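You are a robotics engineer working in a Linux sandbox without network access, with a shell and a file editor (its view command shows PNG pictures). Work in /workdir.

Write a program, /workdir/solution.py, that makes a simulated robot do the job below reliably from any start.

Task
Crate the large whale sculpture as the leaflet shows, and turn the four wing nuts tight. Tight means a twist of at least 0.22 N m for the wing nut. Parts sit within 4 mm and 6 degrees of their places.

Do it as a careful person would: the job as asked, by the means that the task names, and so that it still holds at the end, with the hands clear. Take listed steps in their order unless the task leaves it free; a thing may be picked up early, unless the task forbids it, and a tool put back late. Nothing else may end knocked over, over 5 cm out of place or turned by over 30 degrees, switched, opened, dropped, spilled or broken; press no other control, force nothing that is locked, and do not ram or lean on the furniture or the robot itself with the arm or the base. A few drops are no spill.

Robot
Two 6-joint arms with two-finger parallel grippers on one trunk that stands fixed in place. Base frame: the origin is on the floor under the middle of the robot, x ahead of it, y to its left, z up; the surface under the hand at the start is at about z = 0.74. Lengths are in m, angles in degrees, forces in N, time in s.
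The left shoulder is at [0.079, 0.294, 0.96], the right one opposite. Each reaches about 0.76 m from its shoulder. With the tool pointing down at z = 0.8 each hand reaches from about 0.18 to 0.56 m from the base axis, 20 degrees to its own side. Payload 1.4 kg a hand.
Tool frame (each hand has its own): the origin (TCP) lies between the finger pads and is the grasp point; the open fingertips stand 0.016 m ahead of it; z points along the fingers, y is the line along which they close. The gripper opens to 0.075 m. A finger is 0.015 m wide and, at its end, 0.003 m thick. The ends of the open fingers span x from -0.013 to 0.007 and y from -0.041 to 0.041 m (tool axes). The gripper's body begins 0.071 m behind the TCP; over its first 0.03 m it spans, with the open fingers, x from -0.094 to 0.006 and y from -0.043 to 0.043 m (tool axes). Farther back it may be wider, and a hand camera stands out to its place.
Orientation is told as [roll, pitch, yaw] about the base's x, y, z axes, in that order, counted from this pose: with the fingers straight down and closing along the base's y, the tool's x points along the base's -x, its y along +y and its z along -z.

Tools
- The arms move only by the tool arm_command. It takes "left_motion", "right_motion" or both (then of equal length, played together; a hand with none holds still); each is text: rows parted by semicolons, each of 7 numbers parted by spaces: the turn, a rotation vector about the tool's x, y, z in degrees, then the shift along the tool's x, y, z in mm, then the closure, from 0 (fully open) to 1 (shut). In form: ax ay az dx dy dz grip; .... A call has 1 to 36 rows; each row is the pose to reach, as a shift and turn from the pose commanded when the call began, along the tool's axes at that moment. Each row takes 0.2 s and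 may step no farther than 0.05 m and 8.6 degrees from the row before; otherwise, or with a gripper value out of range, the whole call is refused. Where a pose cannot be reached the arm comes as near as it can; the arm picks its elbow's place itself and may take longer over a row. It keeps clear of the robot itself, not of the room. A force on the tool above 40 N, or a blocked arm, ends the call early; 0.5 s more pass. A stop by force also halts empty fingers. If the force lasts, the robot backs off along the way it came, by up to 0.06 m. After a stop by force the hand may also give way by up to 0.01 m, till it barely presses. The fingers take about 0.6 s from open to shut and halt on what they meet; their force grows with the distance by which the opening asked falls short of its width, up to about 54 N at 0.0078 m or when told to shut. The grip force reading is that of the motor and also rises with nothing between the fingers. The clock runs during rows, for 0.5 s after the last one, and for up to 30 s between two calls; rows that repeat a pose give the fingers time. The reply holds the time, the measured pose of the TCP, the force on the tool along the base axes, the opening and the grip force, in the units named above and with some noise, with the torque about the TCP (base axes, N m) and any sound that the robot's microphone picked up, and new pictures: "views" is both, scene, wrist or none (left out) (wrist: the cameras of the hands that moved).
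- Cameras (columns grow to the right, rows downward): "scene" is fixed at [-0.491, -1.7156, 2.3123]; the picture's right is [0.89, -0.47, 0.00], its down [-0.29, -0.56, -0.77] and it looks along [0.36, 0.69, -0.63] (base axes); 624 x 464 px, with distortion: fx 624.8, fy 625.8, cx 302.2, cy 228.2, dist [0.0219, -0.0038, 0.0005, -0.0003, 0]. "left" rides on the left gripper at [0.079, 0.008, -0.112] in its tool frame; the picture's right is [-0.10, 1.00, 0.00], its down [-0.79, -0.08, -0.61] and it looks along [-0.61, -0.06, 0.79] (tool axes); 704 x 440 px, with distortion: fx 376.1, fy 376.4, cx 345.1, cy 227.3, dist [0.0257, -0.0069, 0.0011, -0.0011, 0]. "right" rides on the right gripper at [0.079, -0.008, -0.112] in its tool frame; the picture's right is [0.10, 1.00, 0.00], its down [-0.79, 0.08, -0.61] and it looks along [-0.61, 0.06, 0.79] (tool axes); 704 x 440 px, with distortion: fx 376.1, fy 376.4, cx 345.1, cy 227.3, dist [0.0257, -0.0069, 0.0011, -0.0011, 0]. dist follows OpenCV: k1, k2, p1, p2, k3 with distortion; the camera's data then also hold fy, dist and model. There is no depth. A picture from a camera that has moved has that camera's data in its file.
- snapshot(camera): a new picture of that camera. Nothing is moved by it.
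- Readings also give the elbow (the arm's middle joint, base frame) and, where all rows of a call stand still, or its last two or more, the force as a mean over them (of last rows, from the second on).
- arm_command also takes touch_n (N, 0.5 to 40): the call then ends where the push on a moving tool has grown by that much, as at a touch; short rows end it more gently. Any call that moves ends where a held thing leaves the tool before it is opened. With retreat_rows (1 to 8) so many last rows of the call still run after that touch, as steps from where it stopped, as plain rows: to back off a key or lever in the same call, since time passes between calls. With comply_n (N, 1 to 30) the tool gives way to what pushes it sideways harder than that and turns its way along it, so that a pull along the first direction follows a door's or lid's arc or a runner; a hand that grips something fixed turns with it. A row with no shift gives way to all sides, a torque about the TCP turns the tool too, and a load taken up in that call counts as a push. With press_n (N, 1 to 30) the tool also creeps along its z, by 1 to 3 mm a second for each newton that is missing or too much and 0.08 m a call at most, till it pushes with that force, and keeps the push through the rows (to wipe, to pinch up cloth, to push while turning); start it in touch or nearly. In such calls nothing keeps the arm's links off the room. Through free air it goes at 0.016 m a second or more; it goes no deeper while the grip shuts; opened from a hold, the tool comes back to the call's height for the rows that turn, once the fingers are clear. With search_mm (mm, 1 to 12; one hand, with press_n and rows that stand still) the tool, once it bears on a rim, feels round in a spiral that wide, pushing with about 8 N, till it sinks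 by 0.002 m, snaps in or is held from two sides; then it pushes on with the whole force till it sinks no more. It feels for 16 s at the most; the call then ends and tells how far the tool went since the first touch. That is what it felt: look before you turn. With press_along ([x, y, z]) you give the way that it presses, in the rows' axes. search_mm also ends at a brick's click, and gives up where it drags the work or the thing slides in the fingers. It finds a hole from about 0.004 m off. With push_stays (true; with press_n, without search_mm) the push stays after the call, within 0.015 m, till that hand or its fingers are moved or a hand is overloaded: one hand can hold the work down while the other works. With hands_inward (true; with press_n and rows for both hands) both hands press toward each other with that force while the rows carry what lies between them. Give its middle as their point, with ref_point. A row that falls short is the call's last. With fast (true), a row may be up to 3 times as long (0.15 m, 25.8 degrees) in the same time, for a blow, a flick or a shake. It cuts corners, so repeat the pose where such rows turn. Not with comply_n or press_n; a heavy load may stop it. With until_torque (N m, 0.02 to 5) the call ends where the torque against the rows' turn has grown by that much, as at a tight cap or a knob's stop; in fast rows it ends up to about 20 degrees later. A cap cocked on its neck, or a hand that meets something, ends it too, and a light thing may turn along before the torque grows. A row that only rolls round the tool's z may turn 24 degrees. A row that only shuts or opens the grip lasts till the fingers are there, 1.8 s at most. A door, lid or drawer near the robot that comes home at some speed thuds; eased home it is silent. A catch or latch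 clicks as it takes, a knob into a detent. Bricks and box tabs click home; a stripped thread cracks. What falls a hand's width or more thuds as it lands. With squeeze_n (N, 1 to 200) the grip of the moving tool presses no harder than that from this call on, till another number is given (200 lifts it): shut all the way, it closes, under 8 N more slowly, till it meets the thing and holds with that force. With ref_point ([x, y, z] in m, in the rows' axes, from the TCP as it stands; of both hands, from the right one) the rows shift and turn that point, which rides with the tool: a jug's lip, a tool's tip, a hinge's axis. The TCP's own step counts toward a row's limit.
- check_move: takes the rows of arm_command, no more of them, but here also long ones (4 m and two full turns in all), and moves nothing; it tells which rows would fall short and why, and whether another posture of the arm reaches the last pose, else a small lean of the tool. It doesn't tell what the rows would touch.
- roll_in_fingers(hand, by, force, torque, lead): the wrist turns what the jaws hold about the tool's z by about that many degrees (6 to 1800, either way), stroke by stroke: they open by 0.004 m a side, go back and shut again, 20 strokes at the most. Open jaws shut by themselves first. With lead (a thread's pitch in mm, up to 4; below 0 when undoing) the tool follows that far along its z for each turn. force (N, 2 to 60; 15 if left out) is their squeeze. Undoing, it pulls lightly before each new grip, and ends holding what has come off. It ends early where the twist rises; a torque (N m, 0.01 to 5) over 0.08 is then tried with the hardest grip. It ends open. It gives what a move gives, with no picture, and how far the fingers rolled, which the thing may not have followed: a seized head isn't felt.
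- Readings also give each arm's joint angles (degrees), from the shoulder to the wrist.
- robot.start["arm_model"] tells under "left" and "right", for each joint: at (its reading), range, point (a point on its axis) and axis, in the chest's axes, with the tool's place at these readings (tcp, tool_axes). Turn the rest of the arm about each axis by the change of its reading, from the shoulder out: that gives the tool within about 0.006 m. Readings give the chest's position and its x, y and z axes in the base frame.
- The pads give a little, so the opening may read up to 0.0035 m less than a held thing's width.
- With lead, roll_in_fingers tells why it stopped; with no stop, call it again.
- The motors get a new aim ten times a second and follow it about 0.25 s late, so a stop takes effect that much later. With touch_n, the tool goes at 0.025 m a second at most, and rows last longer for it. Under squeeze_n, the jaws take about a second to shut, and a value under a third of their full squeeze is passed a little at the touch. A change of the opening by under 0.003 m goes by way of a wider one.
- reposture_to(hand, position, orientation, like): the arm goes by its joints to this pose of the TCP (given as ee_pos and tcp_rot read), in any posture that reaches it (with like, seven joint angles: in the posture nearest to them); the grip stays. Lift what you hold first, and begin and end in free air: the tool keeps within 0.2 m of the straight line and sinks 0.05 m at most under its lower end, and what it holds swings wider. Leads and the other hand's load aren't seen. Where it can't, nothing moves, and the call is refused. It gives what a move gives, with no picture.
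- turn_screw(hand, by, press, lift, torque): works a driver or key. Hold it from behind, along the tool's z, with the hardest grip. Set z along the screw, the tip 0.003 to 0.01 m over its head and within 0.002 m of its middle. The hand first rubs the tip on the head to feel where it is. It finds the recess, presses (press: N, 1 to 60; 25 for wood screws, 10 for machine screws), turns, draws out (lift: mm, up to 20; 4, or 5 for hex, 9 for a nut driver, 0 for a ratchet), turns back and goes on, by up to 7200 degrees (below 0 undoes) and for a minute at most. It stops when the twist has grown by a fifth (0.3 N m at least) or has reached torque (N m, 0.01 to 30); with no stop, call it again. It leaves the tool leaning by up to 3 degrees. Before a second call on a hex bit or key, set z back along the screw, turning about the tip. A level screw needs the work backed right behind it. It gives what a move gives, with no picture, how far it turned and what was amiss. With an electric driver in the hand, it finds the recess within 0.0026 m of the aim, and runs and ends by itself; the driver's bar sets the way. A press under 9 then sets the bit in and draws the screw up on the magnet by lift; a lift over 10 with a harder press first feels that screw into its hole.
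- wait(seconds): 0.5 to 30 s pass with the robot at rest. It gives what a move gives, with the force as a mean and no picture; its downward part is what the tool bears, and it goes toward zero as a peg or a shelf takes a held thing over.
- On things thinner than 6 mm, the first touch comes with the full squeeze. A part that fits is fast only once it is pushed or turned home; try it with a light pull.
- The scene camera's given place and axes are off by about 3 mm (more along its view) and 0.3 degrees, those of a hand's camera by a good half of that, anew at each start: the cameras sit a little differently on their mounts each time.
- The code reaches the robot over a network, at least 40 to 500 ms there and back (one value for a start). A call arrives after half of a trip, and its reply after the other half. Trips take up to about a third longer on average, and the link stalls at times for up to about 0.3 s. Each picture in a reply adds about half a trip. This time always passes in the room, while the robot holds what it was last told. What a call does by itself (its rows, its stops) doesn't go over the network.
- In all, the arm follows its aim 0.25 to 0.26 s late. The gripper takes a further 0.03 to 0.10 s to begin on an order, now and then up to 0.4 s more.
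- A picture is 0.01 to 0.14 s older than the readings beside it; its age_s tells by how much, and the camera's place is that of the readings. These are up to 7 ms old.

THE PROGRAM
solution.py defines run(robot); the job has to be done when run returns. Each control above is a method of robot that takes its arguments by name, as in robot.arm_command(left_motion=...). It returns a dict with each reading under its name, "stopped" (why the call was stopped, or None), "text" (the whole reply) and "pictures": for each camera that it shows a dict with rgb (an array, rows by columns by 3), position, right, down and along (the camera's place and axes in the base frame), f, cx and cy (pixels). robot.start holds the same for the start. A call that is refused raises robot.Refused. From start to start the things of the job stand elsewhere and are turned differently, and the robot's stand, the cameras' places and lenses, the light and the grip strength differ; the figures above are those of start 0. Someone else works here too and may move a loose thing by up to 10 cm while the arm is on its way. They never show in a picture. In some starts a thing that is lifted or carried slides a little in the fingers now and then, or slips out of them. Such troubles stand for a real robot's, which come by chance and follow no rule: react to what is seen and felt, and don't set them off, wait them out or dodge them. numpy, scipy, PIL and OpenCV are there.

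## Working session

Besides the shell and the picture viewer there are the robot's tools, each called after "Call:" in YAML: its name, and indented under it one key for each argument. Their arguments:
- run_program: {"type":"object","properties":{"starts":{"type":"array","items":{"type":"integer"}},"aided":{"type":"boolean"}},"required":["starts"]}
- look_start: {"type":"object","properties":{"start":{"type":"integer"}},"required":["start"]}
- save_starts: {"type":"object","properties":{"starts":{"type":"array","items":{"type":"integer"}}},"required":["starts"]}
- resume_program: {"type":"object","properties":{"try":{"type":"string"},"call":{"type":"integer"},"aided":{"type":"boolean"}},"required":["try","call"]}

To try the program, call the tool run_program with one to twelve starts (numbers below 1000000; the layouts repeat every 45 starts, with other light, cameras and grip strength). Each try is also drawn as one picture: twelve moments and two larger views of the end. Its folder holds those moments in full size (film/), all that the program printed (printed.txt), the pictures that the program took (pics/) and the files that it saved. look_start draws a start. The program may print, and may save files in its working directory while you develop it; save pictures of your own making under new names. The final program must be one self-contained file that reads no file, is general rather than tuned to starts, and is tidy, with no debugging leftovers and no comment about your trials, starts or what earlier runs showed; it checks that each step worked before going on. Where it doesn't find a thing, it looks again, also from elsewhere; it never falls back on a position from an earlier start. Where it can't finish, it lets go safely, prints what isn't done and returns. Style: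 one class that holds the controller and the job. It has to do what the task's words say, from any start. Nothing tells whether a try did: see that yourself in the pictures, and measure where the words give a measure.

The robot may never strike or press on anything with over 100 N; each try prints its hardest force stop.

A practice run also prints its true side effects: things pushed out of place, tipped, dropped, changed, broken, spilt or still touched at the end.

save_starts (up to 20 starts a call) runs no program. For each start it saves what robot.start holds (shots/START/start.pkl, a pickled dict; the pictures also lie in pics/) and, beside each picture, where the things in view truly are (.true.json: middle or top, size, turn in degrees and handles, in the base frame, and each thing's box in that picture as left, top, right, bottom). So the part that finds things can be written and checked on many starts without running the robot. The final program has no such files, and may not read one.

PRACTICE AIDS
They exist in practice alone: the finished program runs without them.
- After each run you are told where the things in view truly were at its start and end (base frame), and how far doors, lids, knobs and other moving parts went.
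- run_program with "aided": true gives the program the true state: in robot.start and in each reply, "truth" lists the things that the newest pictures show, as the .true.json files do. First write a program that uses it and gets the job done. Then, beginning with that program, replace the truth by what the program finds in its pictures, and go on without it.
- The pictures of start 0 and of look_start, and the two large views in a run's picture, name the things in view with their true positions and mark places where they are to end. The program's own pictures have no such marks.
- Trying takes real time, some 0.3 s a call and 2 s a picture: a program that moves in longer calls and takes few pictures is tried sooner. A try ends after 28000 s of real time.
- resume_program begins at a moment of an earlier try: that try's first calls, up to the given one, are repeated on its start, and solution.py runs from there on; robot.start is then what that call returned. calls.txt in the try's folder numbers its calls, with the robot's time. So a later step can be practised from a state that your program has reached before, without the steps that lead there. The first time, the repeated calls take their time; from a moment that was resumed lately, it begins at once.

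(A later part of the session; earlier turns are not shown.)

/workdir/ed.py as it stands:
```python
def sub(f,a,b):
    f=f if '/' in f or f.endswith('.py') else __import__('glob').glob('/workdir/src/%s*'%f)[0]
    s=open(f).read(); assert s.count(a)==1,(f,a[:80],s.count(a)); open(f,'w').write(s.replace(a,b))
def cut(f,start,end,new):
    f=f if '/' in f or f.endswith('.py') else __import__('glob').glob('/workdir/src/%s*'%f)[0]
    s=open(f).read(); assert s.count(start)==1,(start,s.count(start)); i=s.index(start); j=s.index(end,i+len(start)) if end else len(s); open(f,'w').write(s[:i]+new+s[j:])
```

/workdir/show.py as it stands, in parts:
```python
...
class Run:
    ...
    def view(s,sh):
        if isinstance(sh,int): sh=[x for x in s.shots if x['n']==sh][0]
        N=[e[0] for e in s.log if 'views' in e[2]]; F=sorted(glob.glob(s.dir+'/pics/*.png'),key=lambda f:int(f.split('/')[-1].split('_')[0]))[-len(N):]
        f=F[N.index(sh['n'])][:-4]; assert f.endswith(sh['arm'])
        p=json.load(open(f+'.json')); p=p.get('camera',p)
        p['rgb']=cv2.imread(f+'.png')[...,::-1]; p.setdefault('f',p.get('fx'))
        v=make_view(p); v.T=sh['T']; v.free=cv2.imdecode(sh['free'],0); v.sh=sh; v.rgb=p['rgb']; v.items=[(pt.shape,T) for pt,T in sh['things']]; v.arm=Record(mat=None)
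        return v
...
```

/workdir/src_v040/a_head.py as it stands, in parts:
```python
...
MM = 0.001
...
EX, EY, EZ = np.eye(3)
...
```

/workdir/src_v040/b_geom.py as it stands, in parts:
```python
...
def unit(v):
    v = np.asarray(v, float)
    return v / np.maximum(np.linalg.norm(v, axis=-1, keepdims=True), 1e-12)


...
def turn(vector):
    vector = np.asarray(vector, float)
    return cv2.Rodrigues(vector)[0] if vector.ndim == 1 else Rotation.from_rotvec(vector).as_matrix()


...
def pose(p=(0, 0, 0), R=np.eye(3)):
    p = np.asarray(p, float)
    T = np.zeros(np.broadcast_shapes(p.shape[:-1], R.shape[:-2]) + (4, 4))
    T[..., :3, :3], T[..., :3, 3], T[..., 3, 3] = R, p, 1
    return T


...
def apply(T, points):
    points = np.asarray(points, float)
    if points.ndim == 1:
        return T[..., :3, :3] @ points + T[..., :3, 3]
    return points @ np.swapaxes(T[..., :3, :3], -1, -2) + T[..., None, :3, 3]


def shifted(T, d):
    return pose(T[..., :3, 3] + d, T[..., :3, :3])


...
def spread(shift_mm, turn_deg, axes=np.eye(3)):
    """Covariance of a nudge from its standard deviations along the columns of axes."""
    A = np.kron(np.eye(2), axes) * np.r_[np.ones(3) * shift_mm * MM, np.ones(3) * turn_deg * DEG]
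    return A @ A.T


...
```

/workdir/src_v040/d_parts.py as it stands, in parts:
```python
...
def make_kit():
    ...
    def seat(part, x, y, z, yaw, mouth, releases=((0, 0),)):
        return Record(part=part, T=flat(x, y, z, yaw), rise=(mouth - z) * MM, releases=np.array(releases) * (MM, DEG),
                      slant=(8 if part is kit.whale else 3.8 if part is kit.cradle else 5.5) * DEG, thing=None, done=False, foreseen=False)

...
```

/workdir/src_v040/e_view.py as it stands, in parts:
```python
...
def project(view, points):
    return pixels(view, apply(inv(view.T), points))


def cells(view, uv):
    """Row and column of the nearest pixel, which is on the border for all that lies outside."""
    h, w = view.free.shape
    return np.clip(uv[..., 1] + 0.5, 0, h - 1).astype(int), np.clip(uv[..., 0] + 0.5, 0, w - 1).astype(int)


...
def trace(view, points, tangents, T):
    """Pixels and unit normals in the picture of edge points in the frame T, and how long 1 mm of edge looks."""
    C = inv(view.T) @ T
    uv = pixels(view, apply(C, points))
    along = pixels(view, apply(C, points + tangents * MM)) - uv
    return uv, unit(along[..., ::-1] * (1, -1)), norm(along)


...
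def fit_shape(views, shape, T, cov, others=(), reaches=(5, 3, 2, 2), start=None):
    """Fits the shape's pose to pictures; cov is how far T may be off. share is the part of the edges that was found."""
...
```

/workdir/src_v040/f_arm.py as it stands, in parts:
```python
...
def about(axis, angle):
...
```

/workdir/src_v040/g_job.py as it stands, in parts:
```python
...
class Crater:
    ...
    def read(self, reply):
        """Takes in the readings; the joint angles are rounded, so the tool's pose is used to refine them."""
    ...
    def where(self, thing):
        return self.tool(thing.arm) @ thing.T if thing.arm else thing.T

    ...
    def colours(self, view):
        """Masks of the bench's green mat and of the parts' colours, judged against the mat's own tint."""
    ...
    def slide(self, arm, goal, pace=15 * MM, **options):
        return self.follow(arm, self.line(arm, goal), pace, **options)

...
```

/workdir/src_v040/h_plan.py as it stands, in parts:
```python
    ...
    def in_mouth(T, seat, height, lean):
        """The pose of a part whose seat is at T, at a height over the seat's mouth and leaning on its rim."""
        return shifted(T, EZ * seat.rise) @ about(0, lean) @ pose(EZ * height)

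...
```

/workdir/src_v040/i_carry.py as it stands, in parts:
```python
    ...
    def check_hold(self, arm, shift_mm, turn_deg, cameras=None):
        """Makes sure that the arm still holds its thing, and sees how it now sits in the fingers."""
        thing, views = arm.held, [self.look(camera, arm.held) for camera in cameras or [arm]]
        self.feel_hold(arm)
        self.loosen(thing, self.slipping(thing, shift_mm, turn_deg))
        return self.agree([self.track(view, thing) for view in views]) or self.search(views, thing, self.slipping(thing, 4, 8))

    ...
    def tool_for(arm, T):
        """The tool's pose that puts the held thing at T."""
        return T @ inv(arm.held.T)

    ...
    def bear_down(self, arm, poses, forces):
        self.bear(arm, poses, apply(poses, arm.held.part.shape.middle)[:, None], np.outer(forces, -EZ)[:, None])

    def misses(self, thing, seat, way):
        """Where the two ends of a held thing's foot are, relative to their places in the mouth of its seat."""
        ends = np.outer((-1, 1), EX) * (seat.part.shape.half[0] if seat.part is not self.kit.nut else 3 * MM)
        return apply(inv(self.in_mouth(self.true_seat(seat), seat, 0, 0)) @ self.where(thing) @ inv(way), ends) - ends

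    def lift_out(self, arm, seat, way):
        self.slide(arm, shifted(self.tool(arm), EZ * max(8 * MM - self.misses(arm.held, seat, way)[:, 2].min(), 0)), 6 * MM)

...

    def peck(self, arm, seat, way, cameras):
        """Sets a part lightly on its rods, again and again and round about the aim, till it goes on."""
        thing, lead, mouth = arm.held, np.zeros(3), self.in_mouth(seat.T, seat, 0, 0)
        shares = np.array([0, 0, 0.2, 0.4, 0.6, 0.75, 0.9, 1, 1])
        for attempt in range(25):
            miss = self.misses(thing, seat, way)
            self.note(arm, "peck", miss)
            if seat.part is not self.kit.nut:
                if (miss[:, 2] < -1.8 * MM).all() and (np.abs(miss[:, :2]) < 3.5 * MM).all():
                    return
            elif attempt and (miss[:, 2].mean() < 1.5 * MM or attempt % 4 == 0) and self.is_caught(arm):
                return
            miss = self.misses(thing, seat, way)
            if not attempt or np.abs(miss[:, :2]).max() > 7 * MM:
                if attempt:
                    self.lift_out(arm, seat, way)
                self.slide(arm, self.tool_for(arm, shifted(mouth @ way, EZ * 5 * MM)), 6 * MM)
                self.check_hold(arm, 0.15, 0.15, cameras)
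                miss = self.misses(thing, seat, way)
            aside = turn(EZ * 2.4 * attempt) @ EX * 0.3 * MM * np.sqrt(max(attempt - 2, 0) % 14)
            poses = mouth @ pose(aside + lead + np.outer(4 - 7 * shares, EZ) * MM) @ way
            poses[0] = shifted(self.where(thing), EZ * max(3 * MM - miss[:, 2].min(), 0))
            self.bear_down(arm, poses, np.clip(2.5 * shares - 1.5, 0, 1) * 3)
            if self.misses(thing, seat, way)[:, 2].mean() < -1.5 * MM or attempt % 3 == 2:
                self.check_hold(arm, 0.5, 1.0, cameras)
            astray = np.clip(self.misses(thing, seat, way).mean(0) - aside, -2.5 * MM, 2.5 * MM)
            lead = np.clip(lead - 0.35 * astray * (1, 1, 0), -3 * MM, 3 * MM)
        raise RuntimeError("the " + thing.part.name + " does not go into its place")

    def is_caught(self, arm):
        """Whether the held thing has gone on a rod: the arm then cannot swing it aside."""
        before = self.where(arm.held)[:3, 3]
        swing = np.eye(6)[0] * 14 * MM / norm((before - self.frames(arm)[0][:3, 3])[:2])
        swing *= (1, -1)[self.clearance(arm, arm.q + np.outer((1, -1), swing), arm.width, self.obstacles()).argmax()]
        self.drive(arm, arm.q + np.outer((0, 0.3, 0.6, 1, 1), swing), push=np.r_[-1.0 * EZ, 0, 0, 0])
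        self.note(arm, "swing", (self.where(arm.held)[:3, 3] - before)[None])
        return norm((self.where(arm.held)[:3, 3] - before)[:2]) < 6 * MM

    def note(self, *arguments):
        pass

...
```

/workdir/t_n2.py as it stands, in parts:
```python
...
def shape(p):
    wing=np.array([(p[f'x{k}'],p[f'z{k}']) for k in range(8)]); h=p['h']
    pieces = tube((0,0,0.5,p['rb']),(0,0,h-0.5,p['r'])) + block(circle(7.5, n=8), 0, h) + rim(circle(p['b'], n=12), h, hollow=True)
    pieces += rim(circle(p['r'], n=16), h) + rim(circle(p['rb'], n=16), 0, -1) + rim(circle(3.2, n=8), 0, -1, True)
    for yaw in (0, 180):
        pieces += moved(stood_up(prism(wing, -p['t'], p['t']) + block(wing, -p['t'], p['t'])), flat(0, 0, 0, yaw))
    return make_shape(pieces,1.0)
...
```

```bash
cd /workdir && cat > e1.py <<'E'
from ed import *
cut('i_','    def peck(','    def is_caught(','''    def peck(self, arm, seat, way, cameras):
        """Sets a part lightly on its rods, again and again and round about the aim, till it goes on."""
        thing, lead, mouth, nut = arm.held, np.zeros(3), self.in_mouth(seat.T, seat, 0, 0), seat.part is self.kit.nut
        shares, sunk = np.array([0, 0, 0.2, 0.4, 0.6, 0.75, 0.9, 1, 1]), -2 * MM
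        for attempt in range(25):
            miss = self.misses(thing, seat, way)
            self.note(arm, "peck", miss)
            if attempt and (miss[:, 2] < sunk).all() and (self.is_caught(arm) if nut else (np.abs(miss[:, :2]) < 3.5 * MM).all()):
                return
            if attempt and nut:
                sunk = np.clip(miss[:, 2].mean() - 3.3 * MM, sunk, 0.5 * MM)
            miss = self.misses(thing, seat, way)
            if not attempt or np.abs(miss[:, :2]).max() > 7 * MM:
                if attempt:
                    self.lift_out(arm, seat, way)
                self.slide(arm, self.tool_for(arm, shifted(mouth @ way, EZ * 5 * MM)), 6 * MM)
                self.check_hold(arm, 0.15, 0.15, cameras)
                miss = self.misses(thing, seat, way)
            aside = turn(EZ * 2.4 * attempt) @ EX * 0.3 * MM * np.sqrt(max(attempt - 2, 0) % 14)
            poses = mouth @ pose(aside + lead + np.outer(4 - 7 * shares, EZ) * MM) @ way
            poses[0] = shifted(self.where(thing), EZ * max(3 * MM - miss[:, 2].min(), 0))
            self.bear_down(arm, poses, np.clip(2.5 * shares - 1.5, 0, 1) * 3)
            if self.misses(thing, seat, way)[:, 2].mean() < -1.5 * MM or attempt % 3 == 2:
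                self.check_hold(arm, 0.5, 1.0, cameras)
            astray = np.clip(self.misses(thing, seat, way).mean(0) - aside, -2.5 * MM, 2.5 * MM)
            lead = np.clip(lead - 0.35 * astray * (1, 1, 0), -3 * MM, 3 * MM)
        raise RuntimeError("the " + thing.part.name + " does not go into its place")

''')
sub('i_','[:2]) < 6 * MM\n\n    def note','[:2]) < 4.5 * MM\n\n    def note')
E
python e1.py; sed -n '/MOVE whale/,$p' runs/040_start117/trace.txt | grep -v "settle\|track [a-z]* \(base\|post\|lid\|nut\|long\|short\|cradle\)" | sed 's/  */ /g' | cut -c1-135 | head -70
```

```text
[107 279] MOVE whale (127.1 389.2 -25.9|-0.1 -0.2 173.0) l24*:6.9 pinch [14. 0. 23.] to (45.0 380.0 -25.7|0.0 0.0 -90.0)
[109 287] track left whale ok share 0.88 seen 159 sur 1 [-0.07 -1.76 0.65 0.04 0.23 -0.02]
[111 291] track left whale ok share 0.85 seen 172 sur 1 [-0.07 0.47 0.61 -0.03 0.03 -0.24]
[115 297] grip w 41.8
[117 299] track left whale ok share 0.75 seen 132 sur 2 [ 0.07 0.1 1.37 -0.5 -0.5 0.01]
[119 306] track left whale ok share 0.64 seen 130 sur 0 [-0.02 0.17 -0.45 0.01 0.07 -0.13]
[119 306] search ['0.63/131', '0.65/131'] F [ 2. 0. -1.] w 41.8
[119 306] track left whale ok share 0.64 seen 131 sur 0 [-0.11 0. -0.07 0. 0.04 0. ]
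[119 306] search whale False [-0.24 0.07 -0.15 0.01 0.15 -0.02]
[120 310] down [-0.9 3.3 1.3] [0.9 0.5 0.1] F [-1. 1. -1.] w 41.8
[123 314] track left whale ok share 0.72 seen 168 sur 1 [ 0.21 1.66 0.77 -0.01 -0.08 0.67]
[123 314] MOVE whale (46.9 381.5 -25.6|-0.1 -0.1 -89.3) l48/48:2.9 pinch [14. 0. 23.] to (0.0 0.0 15.0|0.0 0.0 -90.0)
[126 325] track left whale NO share 0.46 seen 176 sur 5 [0. 0. 0. 0. 0. 0.]
[126 325] TROUBLE RuntimeError('the whale is not where it was') carry
[132 345] detect whale 0.4s 
 (48.4 379.7 -26.2|0.2 0.1 -89.9) share 0.84 merit 66 lead 66
[132 345] detect whale 0.0s
[132 345] detect whale 0.0s
[132 345] detect whale 0.3s
[132 345] detect whale 0.0s
[132 345] detect whale 0.0s
[132 345] MOVE whale (48.4 379.7 -26.2|0.2 0.1 -89.9) l48/48:4.6 pinch [14. 0. 23.] to (0.0 0.0 15.0|0.0 0.0 -90.0)
[134 355] track left whale NO share 0.52 seen 157 sur 2 [0. 0. 0. 0. 0. 0.]
[134 355] TROUBLE RuntimeError('the whale is not where it was') carry
[139 371] detect whale 0.5s 
 (48.3 381.7 -26.6|0.2 0.2 -90.0) share 0.84 merit 69 lead 69
[139 371] detect whale 0.0s
[139 371] detect whale 0.0s
[139 371] detect whale 0.4s
[139 371] detect whale 0.0s
[139 371] detect whale 0.0s
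[139 371] MOVE whale (48.3 381.7 -26.6|0.2 0.2 -90.0) l6*:4.7 pinch [24. 0. 23.] to (70.0 405.0 -25.7|0.0 0.0 -75.0)
[141 380] track left whale ok share 0.83 seen 204 sur 0 [-1.95 -0.64 -0.19 0.05 0.17 0.17]
[143 384] track left whale ok share 0.78 seen 188 sur 1 [-0.61 0.26 0.23 0.11 0.32 0.07]
[147 390] grip w 42.4
[149 392] track left whale ok share 0.75 seen 103 sur 9 [ 0.54 0.87 0.21 -0.63 0.17 -1.09]
[151 395] track left whale ok share 0.75 seen 103 sur 0 [ 0.2 -0.11 0.46 -0.14 -0.1 0.01]
[152 398] down [ 0.1 -0.7 0.3] [-0. 0.1 0.2] F [2. 1. 1.] w 42.4
[155 402] track left whale ok share 0.72 seen 167 sur 2 [ 0.58 1.64 -0.3 -0.34 0.1 0.91]
[155 402] MOVE whale (68.7 404.5 -25.7|-0.2 0.1 -74.1) l6*:4.5 pinch [24. 0. 23.] to (70.0 405.0 -25.7|0.0 0.0 -75.0)
[157 405] track left whale ok share 0.79 seen 206 sur 0 [ 0.21 0.36 -0.27 0.02 0.12 -0.07]
[159 408] track left whale ok share 0.82 seen 193 sur 6 [ 0.38 -0.51 -1.34 0.1 0.8 0.01]
[164 416] grip w 42.1
[166 418] track left whale ok share 0.76 seen 100 sur 4 [-1.91 -0.01 2.04 0.01 2.52 0.41]
[168 420] track left whale ok share 0.76 seen 102 sur 2 [ 1.21 -0.06 -2.79 0.03 -3.67 0.07]
[169 423] down [-4.2 -0.4 -1.3] [-0.3 0.3 0.3] F [-0. -1. 2.] w 42.1
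[172 427] track left whale ok share 0.74 seen 168 sur 1 [-0.92 1.63 0.18 -0.03 0.17 0.62]
[172 427] MOVE whale (68.9 409.5 -25.7|-0.0 0.1 -74.4) l6*:4.4 pinch [24. 0. 23.] to (70.0 405.0 -25.7|0.0 0.0 -75.0)
[174 430] track left whale ok share 0.80 seen 206 sur 0 [ 0.24 0.05 -0.15 0.09 0.03 -0.43]
[176 433] track left whale ok share 0.76 seen 191 sur 1 [ 0.37 0.41 0.2 0.02 -0.01 -0.38]
[180 439] grip w 42.5
[182 441] track left whale ok share 0.71 seen 100 sur 3 [-1.3 -0. 1.28 -0.26 1.2 0.39]
[184 444] track left whale ok share 0.74 seen 100 sur 0 [-0.04 -0.02 -0.07 0.05 0.63 -0.12]
[185 446] down [0.3 0.3 0.8] [-0.1 0.1 -0.1] F [4. 1. 4.] w 42.5
[188 450] track left whale ok share 0.77 seen 155 sur 2 [ 1.76 0.57 -0.98 0.01 0.02 0.27]
[188 450] MOVE whale (70.5 403.1 -25.9|0.1 0.0 -74.7) l6*:4.4 pinch [24. 0. 23.] to (70.0 405.0 -25.7|0.0 0.0 -75.0)
[190 454] track left whale ok share 0.80 seen 205 sur 1 [ 0.92 0.01 0.09 -0.05 0.11 -0.56]
[192 457] track left whale ok share 0.77 seen 174 sur 2 [-0.54 -0.32 -0.99 -0. 0.33 0.23]
[196 463] grip w 42.4
[199 466] track left whale ok share 0.81 seen 101 sur 2 [-0.12 0.33 0.13 -0.69 0.45 -0.26]
[201 468] track left whale ok share 0.77 seen 101 sur 0 [-0.06 -0.05 0.18 -0.13 -0. 0.01]
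[202 471] down [-0.3 0.7 0.3] [-0.2 0. 0.1] F [1. 0. 0.] w 42.5
[205 475] track left whale ok share 0.74 seen 155 sur 1 [-0.51 -0.95 -0.62 0.04 0.04 1.22]
[205 475] MOVE whale (70.1 404.8 -25.8|0.1 0.0 -73.8) l6*:4.4 pinch [24. 0. 23.] to (70.0 405.0 -25.7|0.0 0.0 -75.0)
[208 479] track left whale ok share 0.81 seen 206 sur 1 [ 0.61 0.38 -0.09 -0.03 0.1 -0.56]
[210 482] track left whale ok share 0.75 seen 195 sur 4 [ 0.37 0.21 0.51 -0.35 0.34 -0.58]
[215 489] grip w 42.5
[217 491] track left whale ok share 0.79 seen 102 sur 6 [-0.45 0.12 0.08 -0.16 -2.5 0.26]
[219 494] track left whale ok share 0.76 seen 102 sur 0 [ 0.15 -0.01 0.31 -0.03 -0.77 0.05]
[220 497] down [ 0.1 -2.3 0.8] [-0.4 0.3 0. ] F [-7. -0. 0.] w 42.5
```

```bash
cd /workdir && grep -h "whale NO" runs/040_*/trace.txt /dev/null -H | cut -c1-100; python show.py 040_start117 126,134,111,141 2 1.0
```

```text
runs/040_start114/trace.txt:[74 172]   track left whale NO share 0.62 seen 142 sur 23 [0. 0. 0. 0. 0
runs/040_start114/trace.txt:[90 203]   track left whale NO share 0.56 seen 121 sur 9 [0. 0. 0. 0. 0.
runs/040_start115/trace.txt:[158 344]   track left whale NO share 0.57 seen 57 sur 0 [0. 0. 0. 0. 0.
runs/040_start116/trace.txt:[89 214]   track left whale NO share 0.57 seen 136 sur 1 [0. 0. 0. 0. 0.
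runs/040_start116/trace.txt:[93 226]   track left whale NO share 0.60 seen 130 sur 4 [0. 0. 0. 0. 0.
runs/040_start116/trace.txt:[96 230]   track left whale NO share 0.51 seen 129 sur 14 [0. 0. 0. 0. 0
runs/040_start116/trace.txt:[96 230]   track left whale NO share 0.46 seen 128 sur 1 [0. 0. 0. 0. 0.
runs/040_start117/trace.txt:[126 325]   track left whale NO share 0.46 seen 176 sur 5 [0. 0. 0. 0. 0
runs/040_start117/trace.txt:[134 355]   track left whale NO share 0.52 seen 157 sur 2 [0. 0. 0. 0. 0
runs/040_start118/trace.txt:[79 193]   track left whale NO share 0.55 seen 96 sur 0 [0. 0. 0. 0. 0. 
runs/040_start118/trace.txt:[84 208]   track left whale NO share 0.45 seen 104 sur 1 [0. 0. 0. 0. 0.
runs/040_start118/trace.txt:[87 213]   track left whale NO share 0.45 seen 108 sur 4 [0. 0. 0. 0. 0.
runs/040_start119/trace.txt:[91 227]   track left whale NO share 0.57 seen 98 sur 9 [0. 0. 0. 0. 0. 
runs/040_start119/trace.txt:[91 227]   track left whale NO share 0.57 seen 98 sur 9 [0. 0. 0. 0. 0. 
runs/040_start119/trace.txt:[107 255]   track left whale NO share 0.47 seen 85 sur 1 [0. 0. 0. 0. 0.
runs/040_start119/trace.txt:[112 272]   track left whale NO share 0.55 seen 93 sur 1 [0. 0. 0. 0. 0.
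runs/040_start119/trace.txt:[115 277]   track left whale NO share 0.53 seen 100 sur 16 [0. 0. 0. 0. 
runs/040_start120/trace.txt:[76 180]   track left whale NO share 0.59 seen 172 sur 2 [0. 0. 0. 0. 0.
runs/040_start120/trace.txt:[86 205]   track left whale NO share 0.59 seen 118 sur 3 [0. 0. 0. 0. 0.
runs/040_start120/trace.txt:[95 231]   track left whale NO share 0.54 seen 170 sur 4 [0. 0. 0. 0. 0.
runs/040_start120/trace.txt:[104 255]   track left whale NO share 0.52 seen 119 sur 1 [0. 0. 0. 0. 0
runs/040_start120/trace.txt:[119 288]   track left whale NO share 0.48 seen 87 sur 10 [0. 0. 0. 0. 0
runs/040_start120/trace.txt:[121 297]   track left whale NO share 0.50 seen 45 sur 61 [0. 0. 0. 0. 0
runs/040_start120/trace.txt:[125 305]   track left whale NO share 0.56 seen 171 sur 3 [0. 0. 0. 0. 0
runs/040_start121/trace.txt:[97 213]   track left whale NO share 0.58 seen 96 sur 24 [0. 0. 0. 0. 0.
runs/040_start121/trace.txt:[99 216]   track left whale NO share 0.61 seen 96 sur 15 [0. 0. 0. 0. 0.
runs/040_start121/trace.txt:[114 238]   track left whale NO share 0.45 seen 103 sur 3 [0. 0. 0. 0. 0
runs/040_start121/trace.txt:[119 253]   track left whale NO share 0.39 seen 102 sur 10 [0. 0. 0. 0. 
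runs/040_start121/trace.txt:[122 258]   track left whale NO share 0.50 seen 107 sur 11 [0. 0. 0. 0. 
runs/040_start122/trace.txt:[115 253]   track left whale NO share 0.57 seen 116 sur 10 [0. 0. 0. 0. 
runs/040_start122/trace.txt:[115 253]   track left whale NO share 0.48 seen 108 sur 2 [0. 0. 0. 0. 0
runs/040_start122/trace.txt:[118 257]   track left whale NO share 0.55 seen 105 sur 1 [0. 0. 0. 0. 0
runs/040_start122/trace.txt:[118 257]   track left whale NO share 0.53 seen 108 sur 0 [0. 0. 0. 0. 0
runs/040_start123/trace.txt:[86 195]   track left whale NO share 0.47 seen 114 sur 36 [0. 0. 0. 0. 0
runs/040_start123/trace.txt:[94 213]   track left whale NO share 0.59 seen 114 sur 0 [0. 0. 0. 0. 0.
runs/040_start125/trace.txt:[96 236]   track left whale NO share 0.57 seen 40 sur 4 [0. 0. 0. 0. 0. 
runs/040_start125/trace.txt:[123 301]   track left whale NO share 0.55 seen 151 sur 1 [0. 0. 0. 0. 0
runs/040_start125/trace.txt:[158 375]   track left whale NO share 0.51 seen 100 sur 1 [0. 0. 0. 0. 0
runs/040_start125/trace.txt:[162 387]   track left whale NO share 0.44 seen 96 sur 6 [0. 0. 0. 0. 0.
runs/040_start125/trace.txt:[166 394]   track left whale NO share 0.50 seen 97 sur 1 [0. 0. 0. 0. 0.
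```

View /workdir/tmp/a.png

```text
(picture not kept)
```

```bash
cd /workdir && cat src/c_shape.py src/e_view.py
```

```text
# ---------------------------------------------------------------- shapes: edges to see and convex solids to avoid

def rectangle(w, h, x=0.0, y=0.0):
    return np.array([(-w, -h), (w, -h), (w, h), (-w, h)]) / 2 + (x, y)


def circle(radius, x=0.0, y=0.0, n=12):
    a = np.arange(n) * 2 * np.pi / n
    return np.c_[np.cos(a), np.sin(a)] * radius * (1 + 0.66 * (1 / np.cos(np.pi / n) - 1)) + (x, y)


def edge(a, b, n1, n2):
    """A straight edge, in millimetres, between faces with the normals n1 and n2."""
    return [("edge", np.array([a, b, unit(n1), unit(n2)], float))]


def rim(outline, z, up=1, hollow=False):
    """The edges round a level face, or round a hole in it; the outline runs anticlockwise."""
    return [piece for a, b in zip(outline, np.roll(outline, -1, 0))
            for piece in edge((*a, z), (*b, z), EZ * up, EZ * up if hollow else (b[1] - a[1], a[0] - b[0], 0))]


def prism(outline, z0, z1, bevel=0.0):
    outline = np.asarray(outline, float)
    along = unit(np.roll(outline, -1, 0) - outline)
    sides = np.c_[along[:, 1], -along[:, 0], np.zeros(len(along))]
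    pieces = rim(outline, z0 + bevel, -1) + rim(outline, z1 - bevel)
    for k, p in enumerate(outline):
        if np.cross(sides[k - 1], sides[k])[2] > 0.55:
            pieces += edge((*p, z0 + 1), (*p, z1 - 1), sides[k - 1], sides[k])
    return pieces


def pocket(outline, depth):
    floor = []
    for a, b in zip(outline, np.roll(outline, -1, 0)):
        wall = unit([a[1] - b[1], b[0] - a[0], 0]) - 0.45 * EZ
        floor += edge((*a, -depth), (*b, -depth), wall, wall)
    return rim(outline, 0, hollow=True) + floor


def tube(*stations):
    """A round body through stations (x, y, z, radius); its outline depends on the view."""
    return [("tube", np.array([a, b], float)) for a, b in zip(stations, stations[1:])]


def solid(corners):
    return [("solid", np.array(corners, float))]


def block(outline, z0, z1):
    return solid([(*p, z) for p in outline for z in (z0, z1)])


def moved(pieces, T):
    result = []
    for kind, data in pieces:
        data, places = data.copy(), 2 if kind == "edge" else len(data)
        data[:, :3] = data[:, :3] @ T[:3, :3].T
        data[:places, :3] += T[:3, 3] / MM
        result.append((kind, data))
    return result


def stood_up(pieces):
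    """Pieces drawn in the xy plane, turned into the xz plane."""
    return moved(pieces, pose(R=turn(EX * np.pi / 2)))


def make_shape(pieces, pitch, wide=1.0):
    """Samples the pieces every pitch millimetres into arrays in metres; its tubes are so much wider along y."""
    edges, tubes, planes, corners = [np.zeros((0, 12))], [np.zeros((0, 9))], [], []
    for kind, data in pieces:
        if kind == "solid":
            planes.append(np.unique(ConvexHull(data * MM).equations.round(6), axis=0))
            corners.append(data * MM)
            continue
        step = data[1] - data[0]
        n = max(1, round(norm(step) / pitch))
        line = (data[0] + np.outer((np.arange(n) + 0.5) / n, step)) * MM
        if kind == "edge":
            edges.append(np.c_[line, np.tile(np.r_[unit(step), data[2], data[3]], (n, 1))])
        else:
            tubes += [np.c_[line, np.tile(np.r_[unit(step[:3]), step[3] / norm(step[:3]), side], (n, 1))]
                      for side in (1, -1)]
    most = max(len(p) for p in planes)
    low, high = np.vstack(corners).min(0), np.vstack(corners).max(0)
    shape = Record(edges=np.vstack(edges), tubes=np.vstack(tubes), corners=corners, middle=(low + high) / 2,
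                   half=(high - low) / 2, pitch=pitch, stretch=np.array([1, wide, 1]),
                   planes=np.array([p[np.arange(most) % len(p)] for p in planes]))
    trial = np.random.default_rng(0).uniform(low, high, (1500, 3))
    shape.core = trial[distance(shape, trial) < -1.2 * MM][:24]
    return shape


def outline(shape, eye, every=1):
    """Points and tangents of the shape's edges, and which of them face each eye; all in the shape's frame."""
    E, U, eye = shape.edges[::every], shape.tubes[::every | 1], eye[..., None, :]
    ray = unit(eye - E[:, :3])
    facing = np.maximum((ray * E[:, 6:9]).sum(-1), (ray * E[:, 9:12]).sum(-1)) > 0.08
    points, tangents = np.broadcast_to(E[:, :3], ray.shape), np.broadcast_to(E[:, 3:6], ray.shape)
    if not len(U):
        return points, tangents, facing
    ray = unit(eye / shape.stretch - U[:, :3])
    across = U[:, 4:7] - ray * (ray * U[:, 4:7]).sum(-1, keepdims=True)
    lean = np.clip(U[:, 7] / np.maximum(norm(across), 0.02), -1, 1)[..., None]
    normal = U[:, 8:] * np.sqrt(1 - lean ** 2) * np.cross(ray, unit(across)) - lean * unit(across)
    return (np.concatenate([points, (U[:, :3] + U[:, 3:4] * normal) * shape.stretch], -2),
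            np.concatenate([tangents, np.cross(ray, normal) * shape.stretch], -2),
            np.concatenate([facing, np.abs(lean[..., 0]) < 1], -1))


def distance(shape, points):
    """A lower bound of each point's distance from the shape, below zero inside it."""
    planes = shape.planes.reshape(-1, 4).astype(np.float32)
    heights = planes[:, :3] @ points.reshape(-1, 3).T.astype(np.float32) + planes[:, 3:]
    return heights.reshape(*shape.planes.shape[:2], -1).max(1).min(0).reshape(points.shape[:-1])


def gaps_to(scenery, middles, radii, most):
    """The gap, up to most, between each ball and the nearest of some [(shape, pose)]."""
    points, radii = np.ascontiguousarray(middles.reshape(-1, 3).T), np.broadcast_to(radii, middles.shape[:-1]).ravel()
    gaps, low, high = np.full(len(radii), most), (points - radii).min(1), (points + radii).max(1)
    for shape, T in scenery:
        middle, half = apply(T, shape.middle), np.abs(T[:3, :3]) @ shape.half + most
        if (middle + half > low).all() and (middle - half < high).all():
            local = T[:3, :3].T @ (points - middle[:, None])
            near = np.flatnonzero((np.abs(local) - shape.half[:, None]).max(0) - radii < gaps)
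            if len(near):
                gaps[near] = np.minimum(gaps[near], distance(shape, local[:, near].T + shape.middle) - radii[near])
    return gaps.reshape(middles.shape[:-1])


def hidden(shape, eye, points):
    """Which points lie behind the shape; all in the shape's frame."""
    length = norm(points - eye)
    rays = (points - eye) / length[:, None]
    depth, radius = rays @ (shape.middle - eye), norm(shape.half)
    near = np.flatnonzero((np.sum((shape.middle - eye) ** 2) - depth ** 2 < radius ** 2) & (depth - radius < length))
    result = np.zeros(len(points), bool)
    if len(near):
        slope = np.tensordot(rays[near], shape.planes[..., :3], (1, 2)) + 1e-12
        t = -(shape.planes[..., :3] @ eye + shape.planes[..., 3] + 0.4 * MM) / slope
        enter = np.maximum(np.where(slope < 0, t, -np.inf).max(2), 0)
        leave = np.minimum(np.where(slope > 0, t, np.inf).min(2), length[near, None])
        result[near] = (enter < leave).any(1)
    return result


# ---------------------------------------------------------------- pictures and the fitting of shapes to them

SWELL = 0.25 * MM           # how far a thing's rounded edges may seem to lie inside or outside its model


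def make_view(picture):
    """A picture with its lens; T is to hold the camera's pose and free is 0 where the robot is in the way."""
    rgb = np.ascontiguousarray(picture["rgb"])
    free = np.zeros(rgb.shape[:2], np.uint8)
    free[3:-3, 3:-3] = 1
    return Record(f=np.array([picture["f"], picture.get("fy", picture["f"])]), c=np.array([picture["cx"], picture["cy"]]),
                  dist=np.array(picture.get("dist", np.zeros(5)), float), free=free, slopes={}, T=np.eye(4),
                  smooth=cv2.GaussianBlur(rgb.astype(np.float32), (0, 0), 0.7))


def pixels(view, points):
    """Pixels of points given in the camera's frame."""
    z = np.maximum(points[..., 2], 1e-3)
    x, y = np.clip(points[..., 0] / z, -1.6, 1.6), np.clip(points[..., 1] / z, -1.6, 1.6)
    k1, k2, p1, p2, k3 = view.dist
    r2 = x * x + y * y
    k = 1 + r2 * (k1 + r2 * (k2 + r2 * k3))
    return np.stack([x * k + 2 * p1 * x * y + p2 * (r2 + 2 * x * x),
                     y * k + p1 * (r2 + 2 * y * y) + 2 * p2 * x * y], -1) * view.f + view.c


def project(view, points):
    return pixels(view, apply(inv(view.T), points))


def cells(view, uv):
    """Row and column of the nearest pixel, which is on the border for all that lies outside."""
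    h, w = view.free.shape
    return np.clip(uv[..., 1] + 0.5, 0, h - 1).astype(int), np.clip(uv[..., 0] + 0.5, 0, w - 1).astype(int)


def sample(image, uv):
    """The image's values between its pixels; uv has two leading axes."""
    return cv2.remap(image, uv.astype(np.float32), None, cv2.INTER_LINEAR)


def silhouette(view, bodies, grow=0):
    """The mask of the convex hulls of some sets of points."""
    mask = np.zeros_like(view.free)
    for corners in bodies:
        corners = apply(inv(view.T), corners)
        if (corners[:, 2] > 0.015).all():
            cv2.fillConvexPoly(mask, cv2.convexHull(pixels(view, corners).round().astype(np.int32)), 1)
    return cv2.dilate(mask, cv2.getStructuringElement(cv2.MORPH_ELLIPSE, (2 * grow + 1, 2 * grow + 1)))


def visible_edges(view, shape, T, others=()):
    """The points and tangents, in the shape's frame, of the edges that neither it nor others [(shape, pose)] hide."""
    points, tangents, keep = outline(shape, apply(inv(T), view.T[:3, 3]))
    keep = keep & (view.free[cells(view, project(view, apply(T, points)))] > 0)
    points, tangents = points[keep], tangents[keep]
    for other, P in [(shape, T), *others]:
        keep = ~hidden(other, apply(inv(P), view.T[:3, 3]), apply(inv(P) @ T, points))
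        points, tangents = points[keep], tangents[keep]
    return points, tangents


def trace(view, points, tangents, T):
    """Pixels and unit normals in the picture of edge points in the frame T, and how long 1 mm of edge looks."""
    C = inv(view.T) @ T
    uv = pixels(view, apply(C, points))
    along = pixels(view, apply(C, points + tangents * MM)) - uv
    return uv, unit(along[..., ::-1] * (1, -1)), norm(along)


def slope_map(view, blur):
    """Edge strength from 0 to 255 for eight directions, each widened by blur pixels."""
    if blur not in view.slopes:
        image = np.sqrt(view.smooth + 4)
        gx, gy = (cv2.Sobel(image, -1, *d, scale=1 / 8) for d in ((1, 0), (0, 1)))
        xx, xy, yy = (cv2.transform(a * b, np.ones((1, 3))) for a, b in ((gx, gx), (gx, gy), (gy, gy)))
        size = np.sqrt((xx - yy) ** 2 + 4 * xy ** 2) + 1e-9
        strength = 255 * size / (size + 0.04) * view.free
        kernel = cv2.getStructuringElement(cv2.MORPH_ELLIPSE, (2 * blur - 1, 2 * blur - 1))
        maps = []
        for a in np.arange(8) * np.pi / 4:
            match = np.maximum(((xx - yy) * float(np.cos(a)) + 2 * xy * float(np.sin(a))) / size, 0) ** 2
            match = cv2.dilate((match * match * strength).astype(np.uint8), kernel)
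            maps.append(cv2.GaussianBlur(match, (0, 0), 0.3 + 0.6 * blur))
        view.slopes[blur] = np.stack(maps)
    return view.slopes[blur]


def edge_support(view, shape, tries, blur, mask=None, most=120):
    """For each pose in tries, the summed strength of the shape's edges and their number, as parts of all its edges."""
    every = max(1, (len(shape.edges) + len(shape.tubes)) // most)
    mask, strength, number = view.free if mask is None else mask, [], []
    for T in np.array_split(tries, 1 + len(tries) // 1000):
        points, tangents, facing = outline(shape, apply(inv(T), view.T[:3, 3]), every)
        uv, normals, _ = trace(view, points, tangents, T)
        direction = np.round(np.arctan2(normals[..., 1], normals[..., 0]) * 8 / np.pi).astype(int) % 8
        row, column = cells(view, uv)
        seen = facing & (mask[row, column] > 0)
        total = np.maximum(facing.sum(1), 1)
        strength.append((slope_map(view, blur)[direction, row, column] * seen).sum(1) / 255 / total)
        number.append(seen.sum(1) / total)
    return np.concatenate(strength), np.concatenate(number)


def climb(score, T, cov, blurs, count=250):
    """Random search round T, from coarse to fine, for the pose with the best score(tries, blur)."""
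    rng, best = np.random.default_rng(0), 0.0
    for blur in blurs:
        steps = rng.standard_normal((count, 6)) @ np.linalg.cholesky(cov + 1e-14 * np.eye(6)).T
        steps[0] = 0
        scores = score(nudge(T, steps), blur)
        elite = steps[np.argsort(-scores)[:count // 12]]
        T, best, cov = nudge(T, elite[0]), scores.max(), 0.6 * np.cov(elite.T) + 0.12 * cov
    return T, best


def nearest_edges(view, uv, normals, reach):
    """For each pixel, the offset along its normal of the most fitting edge, and that edge's weight."""
    steps = np.arange(-reach - 1.5, reach + 1.6, 0.5)
    line = uv[:, None] + normals[:, None] * steps[:, None]
    side = normals[:, None, ::-1] * (1, -1)
    profile = sum(sample(view.smooth, line + k * side) for k in (-1.2, 0, 1.2)) / 3
    slope = norm(profile[:, 2:] - profile[:, :-2])
    strength = slope[:, 1:-1] * 10 / np.sqrt(profile[:, 2:-2].mean(2) + 10)
    peak = (slope[:, 1:-1] >= slope[:, :-2]) & (slope[:, 1:-1] > slope[:, 2:])
    weight = peak * view.free[cells(view, line[:, 2:-2])] * strength ** 2 / (strength ** 2 + 36)
    best, k = (weight * np.exp(-(steps[2:-2] / reach) ** 2)).argmax(1), np.arange(len(uv))
    a, b, c = slope[k, best], slope[k, best + 1], slope[k, best + 2]
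    return steps[best + 2] + 0.25 * (a - c) / np.minimum(a - 2 * b + c, -1e-6) * peak[k, best], weight[k, best]


def pixel_jacobian(view, points, normals, T):
    """How far the pixels of points in the frame T move along their normals as T is nudged."""
    C = inv(view.T) @ T
    X = apply(C, points)
    g = np.c_[normals * view.f, -(normals * view.f * X[:, :2]).sum(1) / X[:, 2]] / X[:, 2:] @ C[:3, :3]
    return np.c_[g, np.cross(points, g)]


def fit_shape(views, shape, T, cov, others=(), reaches=(5, 3, 2, 2), start=None):
    """Fits the shape's pose to pictures; cov is how far T may be off. share is the part of the edges that was found."""
    prior, now = np.linalg.inv(cov), T if start is None else start
    for reach in reaches:
        matches = []
        for view in views:
            points, tangents = visible_edges(view, shape, now, others)
            if len(points) >= 6:
                uv, normals, length = trace(view, points, tangents, now)
                gap, weight = nearest_edges(view, uv, normals, reach)
                size = np.minimum(length * shape.pitch / 4, 1)
                matches.append((view, points, normals, uv + normals * gap[:, None], weight, size))
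        if not matches:
            return Record(T=T, info=np.zeros((6, 6)), share=0.0, seen=0.0)
        weight, size = (np.concatenate([m[k] for m in matches]) for k in (4, 5))
        outward = (np.vstack([m[1] for m in matches]) - shape.middle) / shape.half
        for _ in range(4):
            miss = np.concatenate([((found - project(v, apply(now, p))) * n).sum(1) for v, p, n, found, *_ in matches])
            J = np.vstack([pixel_jacobian(v, p, n, now) for v, p, n, *_ in matches])
            J = np.c_[J, miss, J[:, :3] * outward * SWELL]
            A = J.T @ (J * (size * weight / (1 + (miss / (0.3 * reach)) ** 2) ** 2)[:, None])
            A = A[:7, :7] - A[:7, 7:] @ np.linalg.solve(A[7:, 7:] + np.eye(3), A[7:, :7])
            info = A[:6, :6]
            now = nudge(now, np.linalg.solve(info + prior, A[:6, 6] - prior @ offset(T, now)))
    good = (np.abs(miss) < 1.2) * np.minimum(weight * 2, 1)
    return Record(T=now, info=info, share=(good * size).sum() / size.sum(), seen=size.sum())


def tints(view):
    """Red and blue against green, as logarithms, and the brightness."""
    image = np.log(cv2.GaussianBlur(view.smooth, (0, 0), 1.0) + 6)
    return image[..., 0] - image[..., 1], image[..., 2] - image[..., 1], image[..., 1]
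```

```bash
cd /workdir && cat > q.py <<'E'
from show import *
kit=make_kit(); J=Crater.__new__(Crater); W=kit.whale
rng=np.random.default_rng(0)
pts=W.shape.tubes[::4,:3]; print(len(pts))
rows=[]
for name in sorted(glob.glob('runs/040_*')):
    R=Run(name[5:],kit); tr=open(name+'/trace.txt').read()
    import re
    ev={int(m[1]):(m[2],float(m[3])) for m in re.finditer(r'\[(\d+) \d+\] +track \w+ whale (ok|NO) share ([\d.]+)',tr)}
    mat={}
    for sh in R.shots[:45]:
        if sh['n']>200: break
        v=R.view(sh); v.arm=mat.setdefault(sh['arm'],Record(mat=None)); M=J.colours(v)
        if sh['n'] not in ev: continue
        T=[T for p,T in sh['things'] if p is W][0]
        def cov(T):
            P=apply(T,W.shape.core); at=cells(v,project(v,P)); f=v.free[at]>0
            return M['red'][at][f].mean() if f.sum()>5 else np.nan, M['mat'][at][f].mean() if f.sum()>5 else np.nan
        oth=[(p.shape,X) for p,X in sh['things'] if p is not W]
        mv=[]
        for k in range(2):
            X=shifted(T@about(2,rng.normal()*0.2),unit([*rng.standard_normal(2),0])*0.025); f=fit_shape([v],W.shape,X,spread(2,2),oth); mv.append('%.2f/%.2f'%(f.share,cov(X)[0]))
        if ev[sh['n']][1]<0.64: print(name[-3:],sh['n'],ev[sh['n']],'red %.2f mat %.2f'%cov(T),'moved',*mv)
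E
python q.py
```

```text
24
114 74 ('NO', 0.62) red 0.58 mat 0.00 moved 0.30/0.32 0.18/0.46
114 90 ('NO', 0.56) red 0.65 mat 0.00 moved 0.17/0.22 0.14/0.50
114 109 ('ok', 0.62) red 0.79 mat 0.00 moved 0.33/0.65 0.27/0.44
116 89 ('NO', 0.57) red 0.43 mat 0.00 moved 0.13/0.29 0.21/0.78
116 93 ('NO', 0.6) red 0.52 mat 0.00 moved 0.25/0.35 0.46/0.83
116 96 ('NO', 0.46) red 0.57 mat 0.00 moved 0.16/0.47 0.28/0.50
118 72 ('ok', 0.61) red 0.25 mat 0.00 moved 0.24/0.17 0.24/0.05
118 79 ('NO', 0.55) red 0.33 mat 0.00 moved 0.37/0.20 0.29/0.50
118 84 ('NO', 0.45) red 0.62 mat 0.00 moved 0.46/0.33 0.40/0.33
118 87 ('NO', 0.45) red 0.62 mat 0.00 moved 0.43/0.42 0.26/0.50
119 107 ('NO', 0.47) red 0.46 mat 0.00 moved 0.35/0.13 0.17/0.10
119 112 ('NO', 0.55) red 0.54 mat 0.00 moved 0.37/0.55 0.36/0.32
119 115 ('NO', 0.53) red 0.54 mat 0.00 moved 0.37/0.70 0.30/0.64
120 76 ('NO', 0.59) red 0.00 mat 0.00 moved 0.20/0.04 0.35/0.12
120 86 ('NO', 0.59) red 0.00 mat 0.00 moved 0.33/0.14 0.30/0.08
120 95 ('NO', 0.54) red 0.04 mat 0.00 moved 0.30/0.08 0.26/0.12
120 104 ('NO', 0.52) red 0.00 mat 0.00 moved 0.40/0.12 0.24/0.04
121 97 ('NO', 0.58) red 0.87 mat 0.00 moved 0.25/0.48 0.08/0.33
121 99 ('ok', 0.61) red 0.78 mat 0.00 moved 0.20/0.43 0.15/0.41
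121 114 ('NO', 0.45) red 0.39 mat 0.00 moved 0.32/0.67 0.25/0.45
122 115 ('NO', 0.48) red 0.71 mat 0.00 moved 0.27/0.62 0.22/0.29
122 118 ('NO', 0.53) red 0.67 mat 0.00 moved 0.24/0.39 0.24/0.50
123 86 ('NO', 0.47) red 0.54 mat 0.00 moved 0.10/0.47 0.19/0.38
123 91 ('ok', 0.6) red 0.54 mat 0.00 moved 0.16/0.50 0.27/0.55
123 94 ('NO', 0.59) red 0.54 mat 0.00 moved 0.23/0.45 0.28/0.55
125 96 ('NO', 0.57) red 0.50 mat 0.00 moved 0.43/0.50 0.47/0.67
125 123 ('NO', 0.55) red 0.33 mat 0.00 moved 0.31/0.38 0.31/0.00
```

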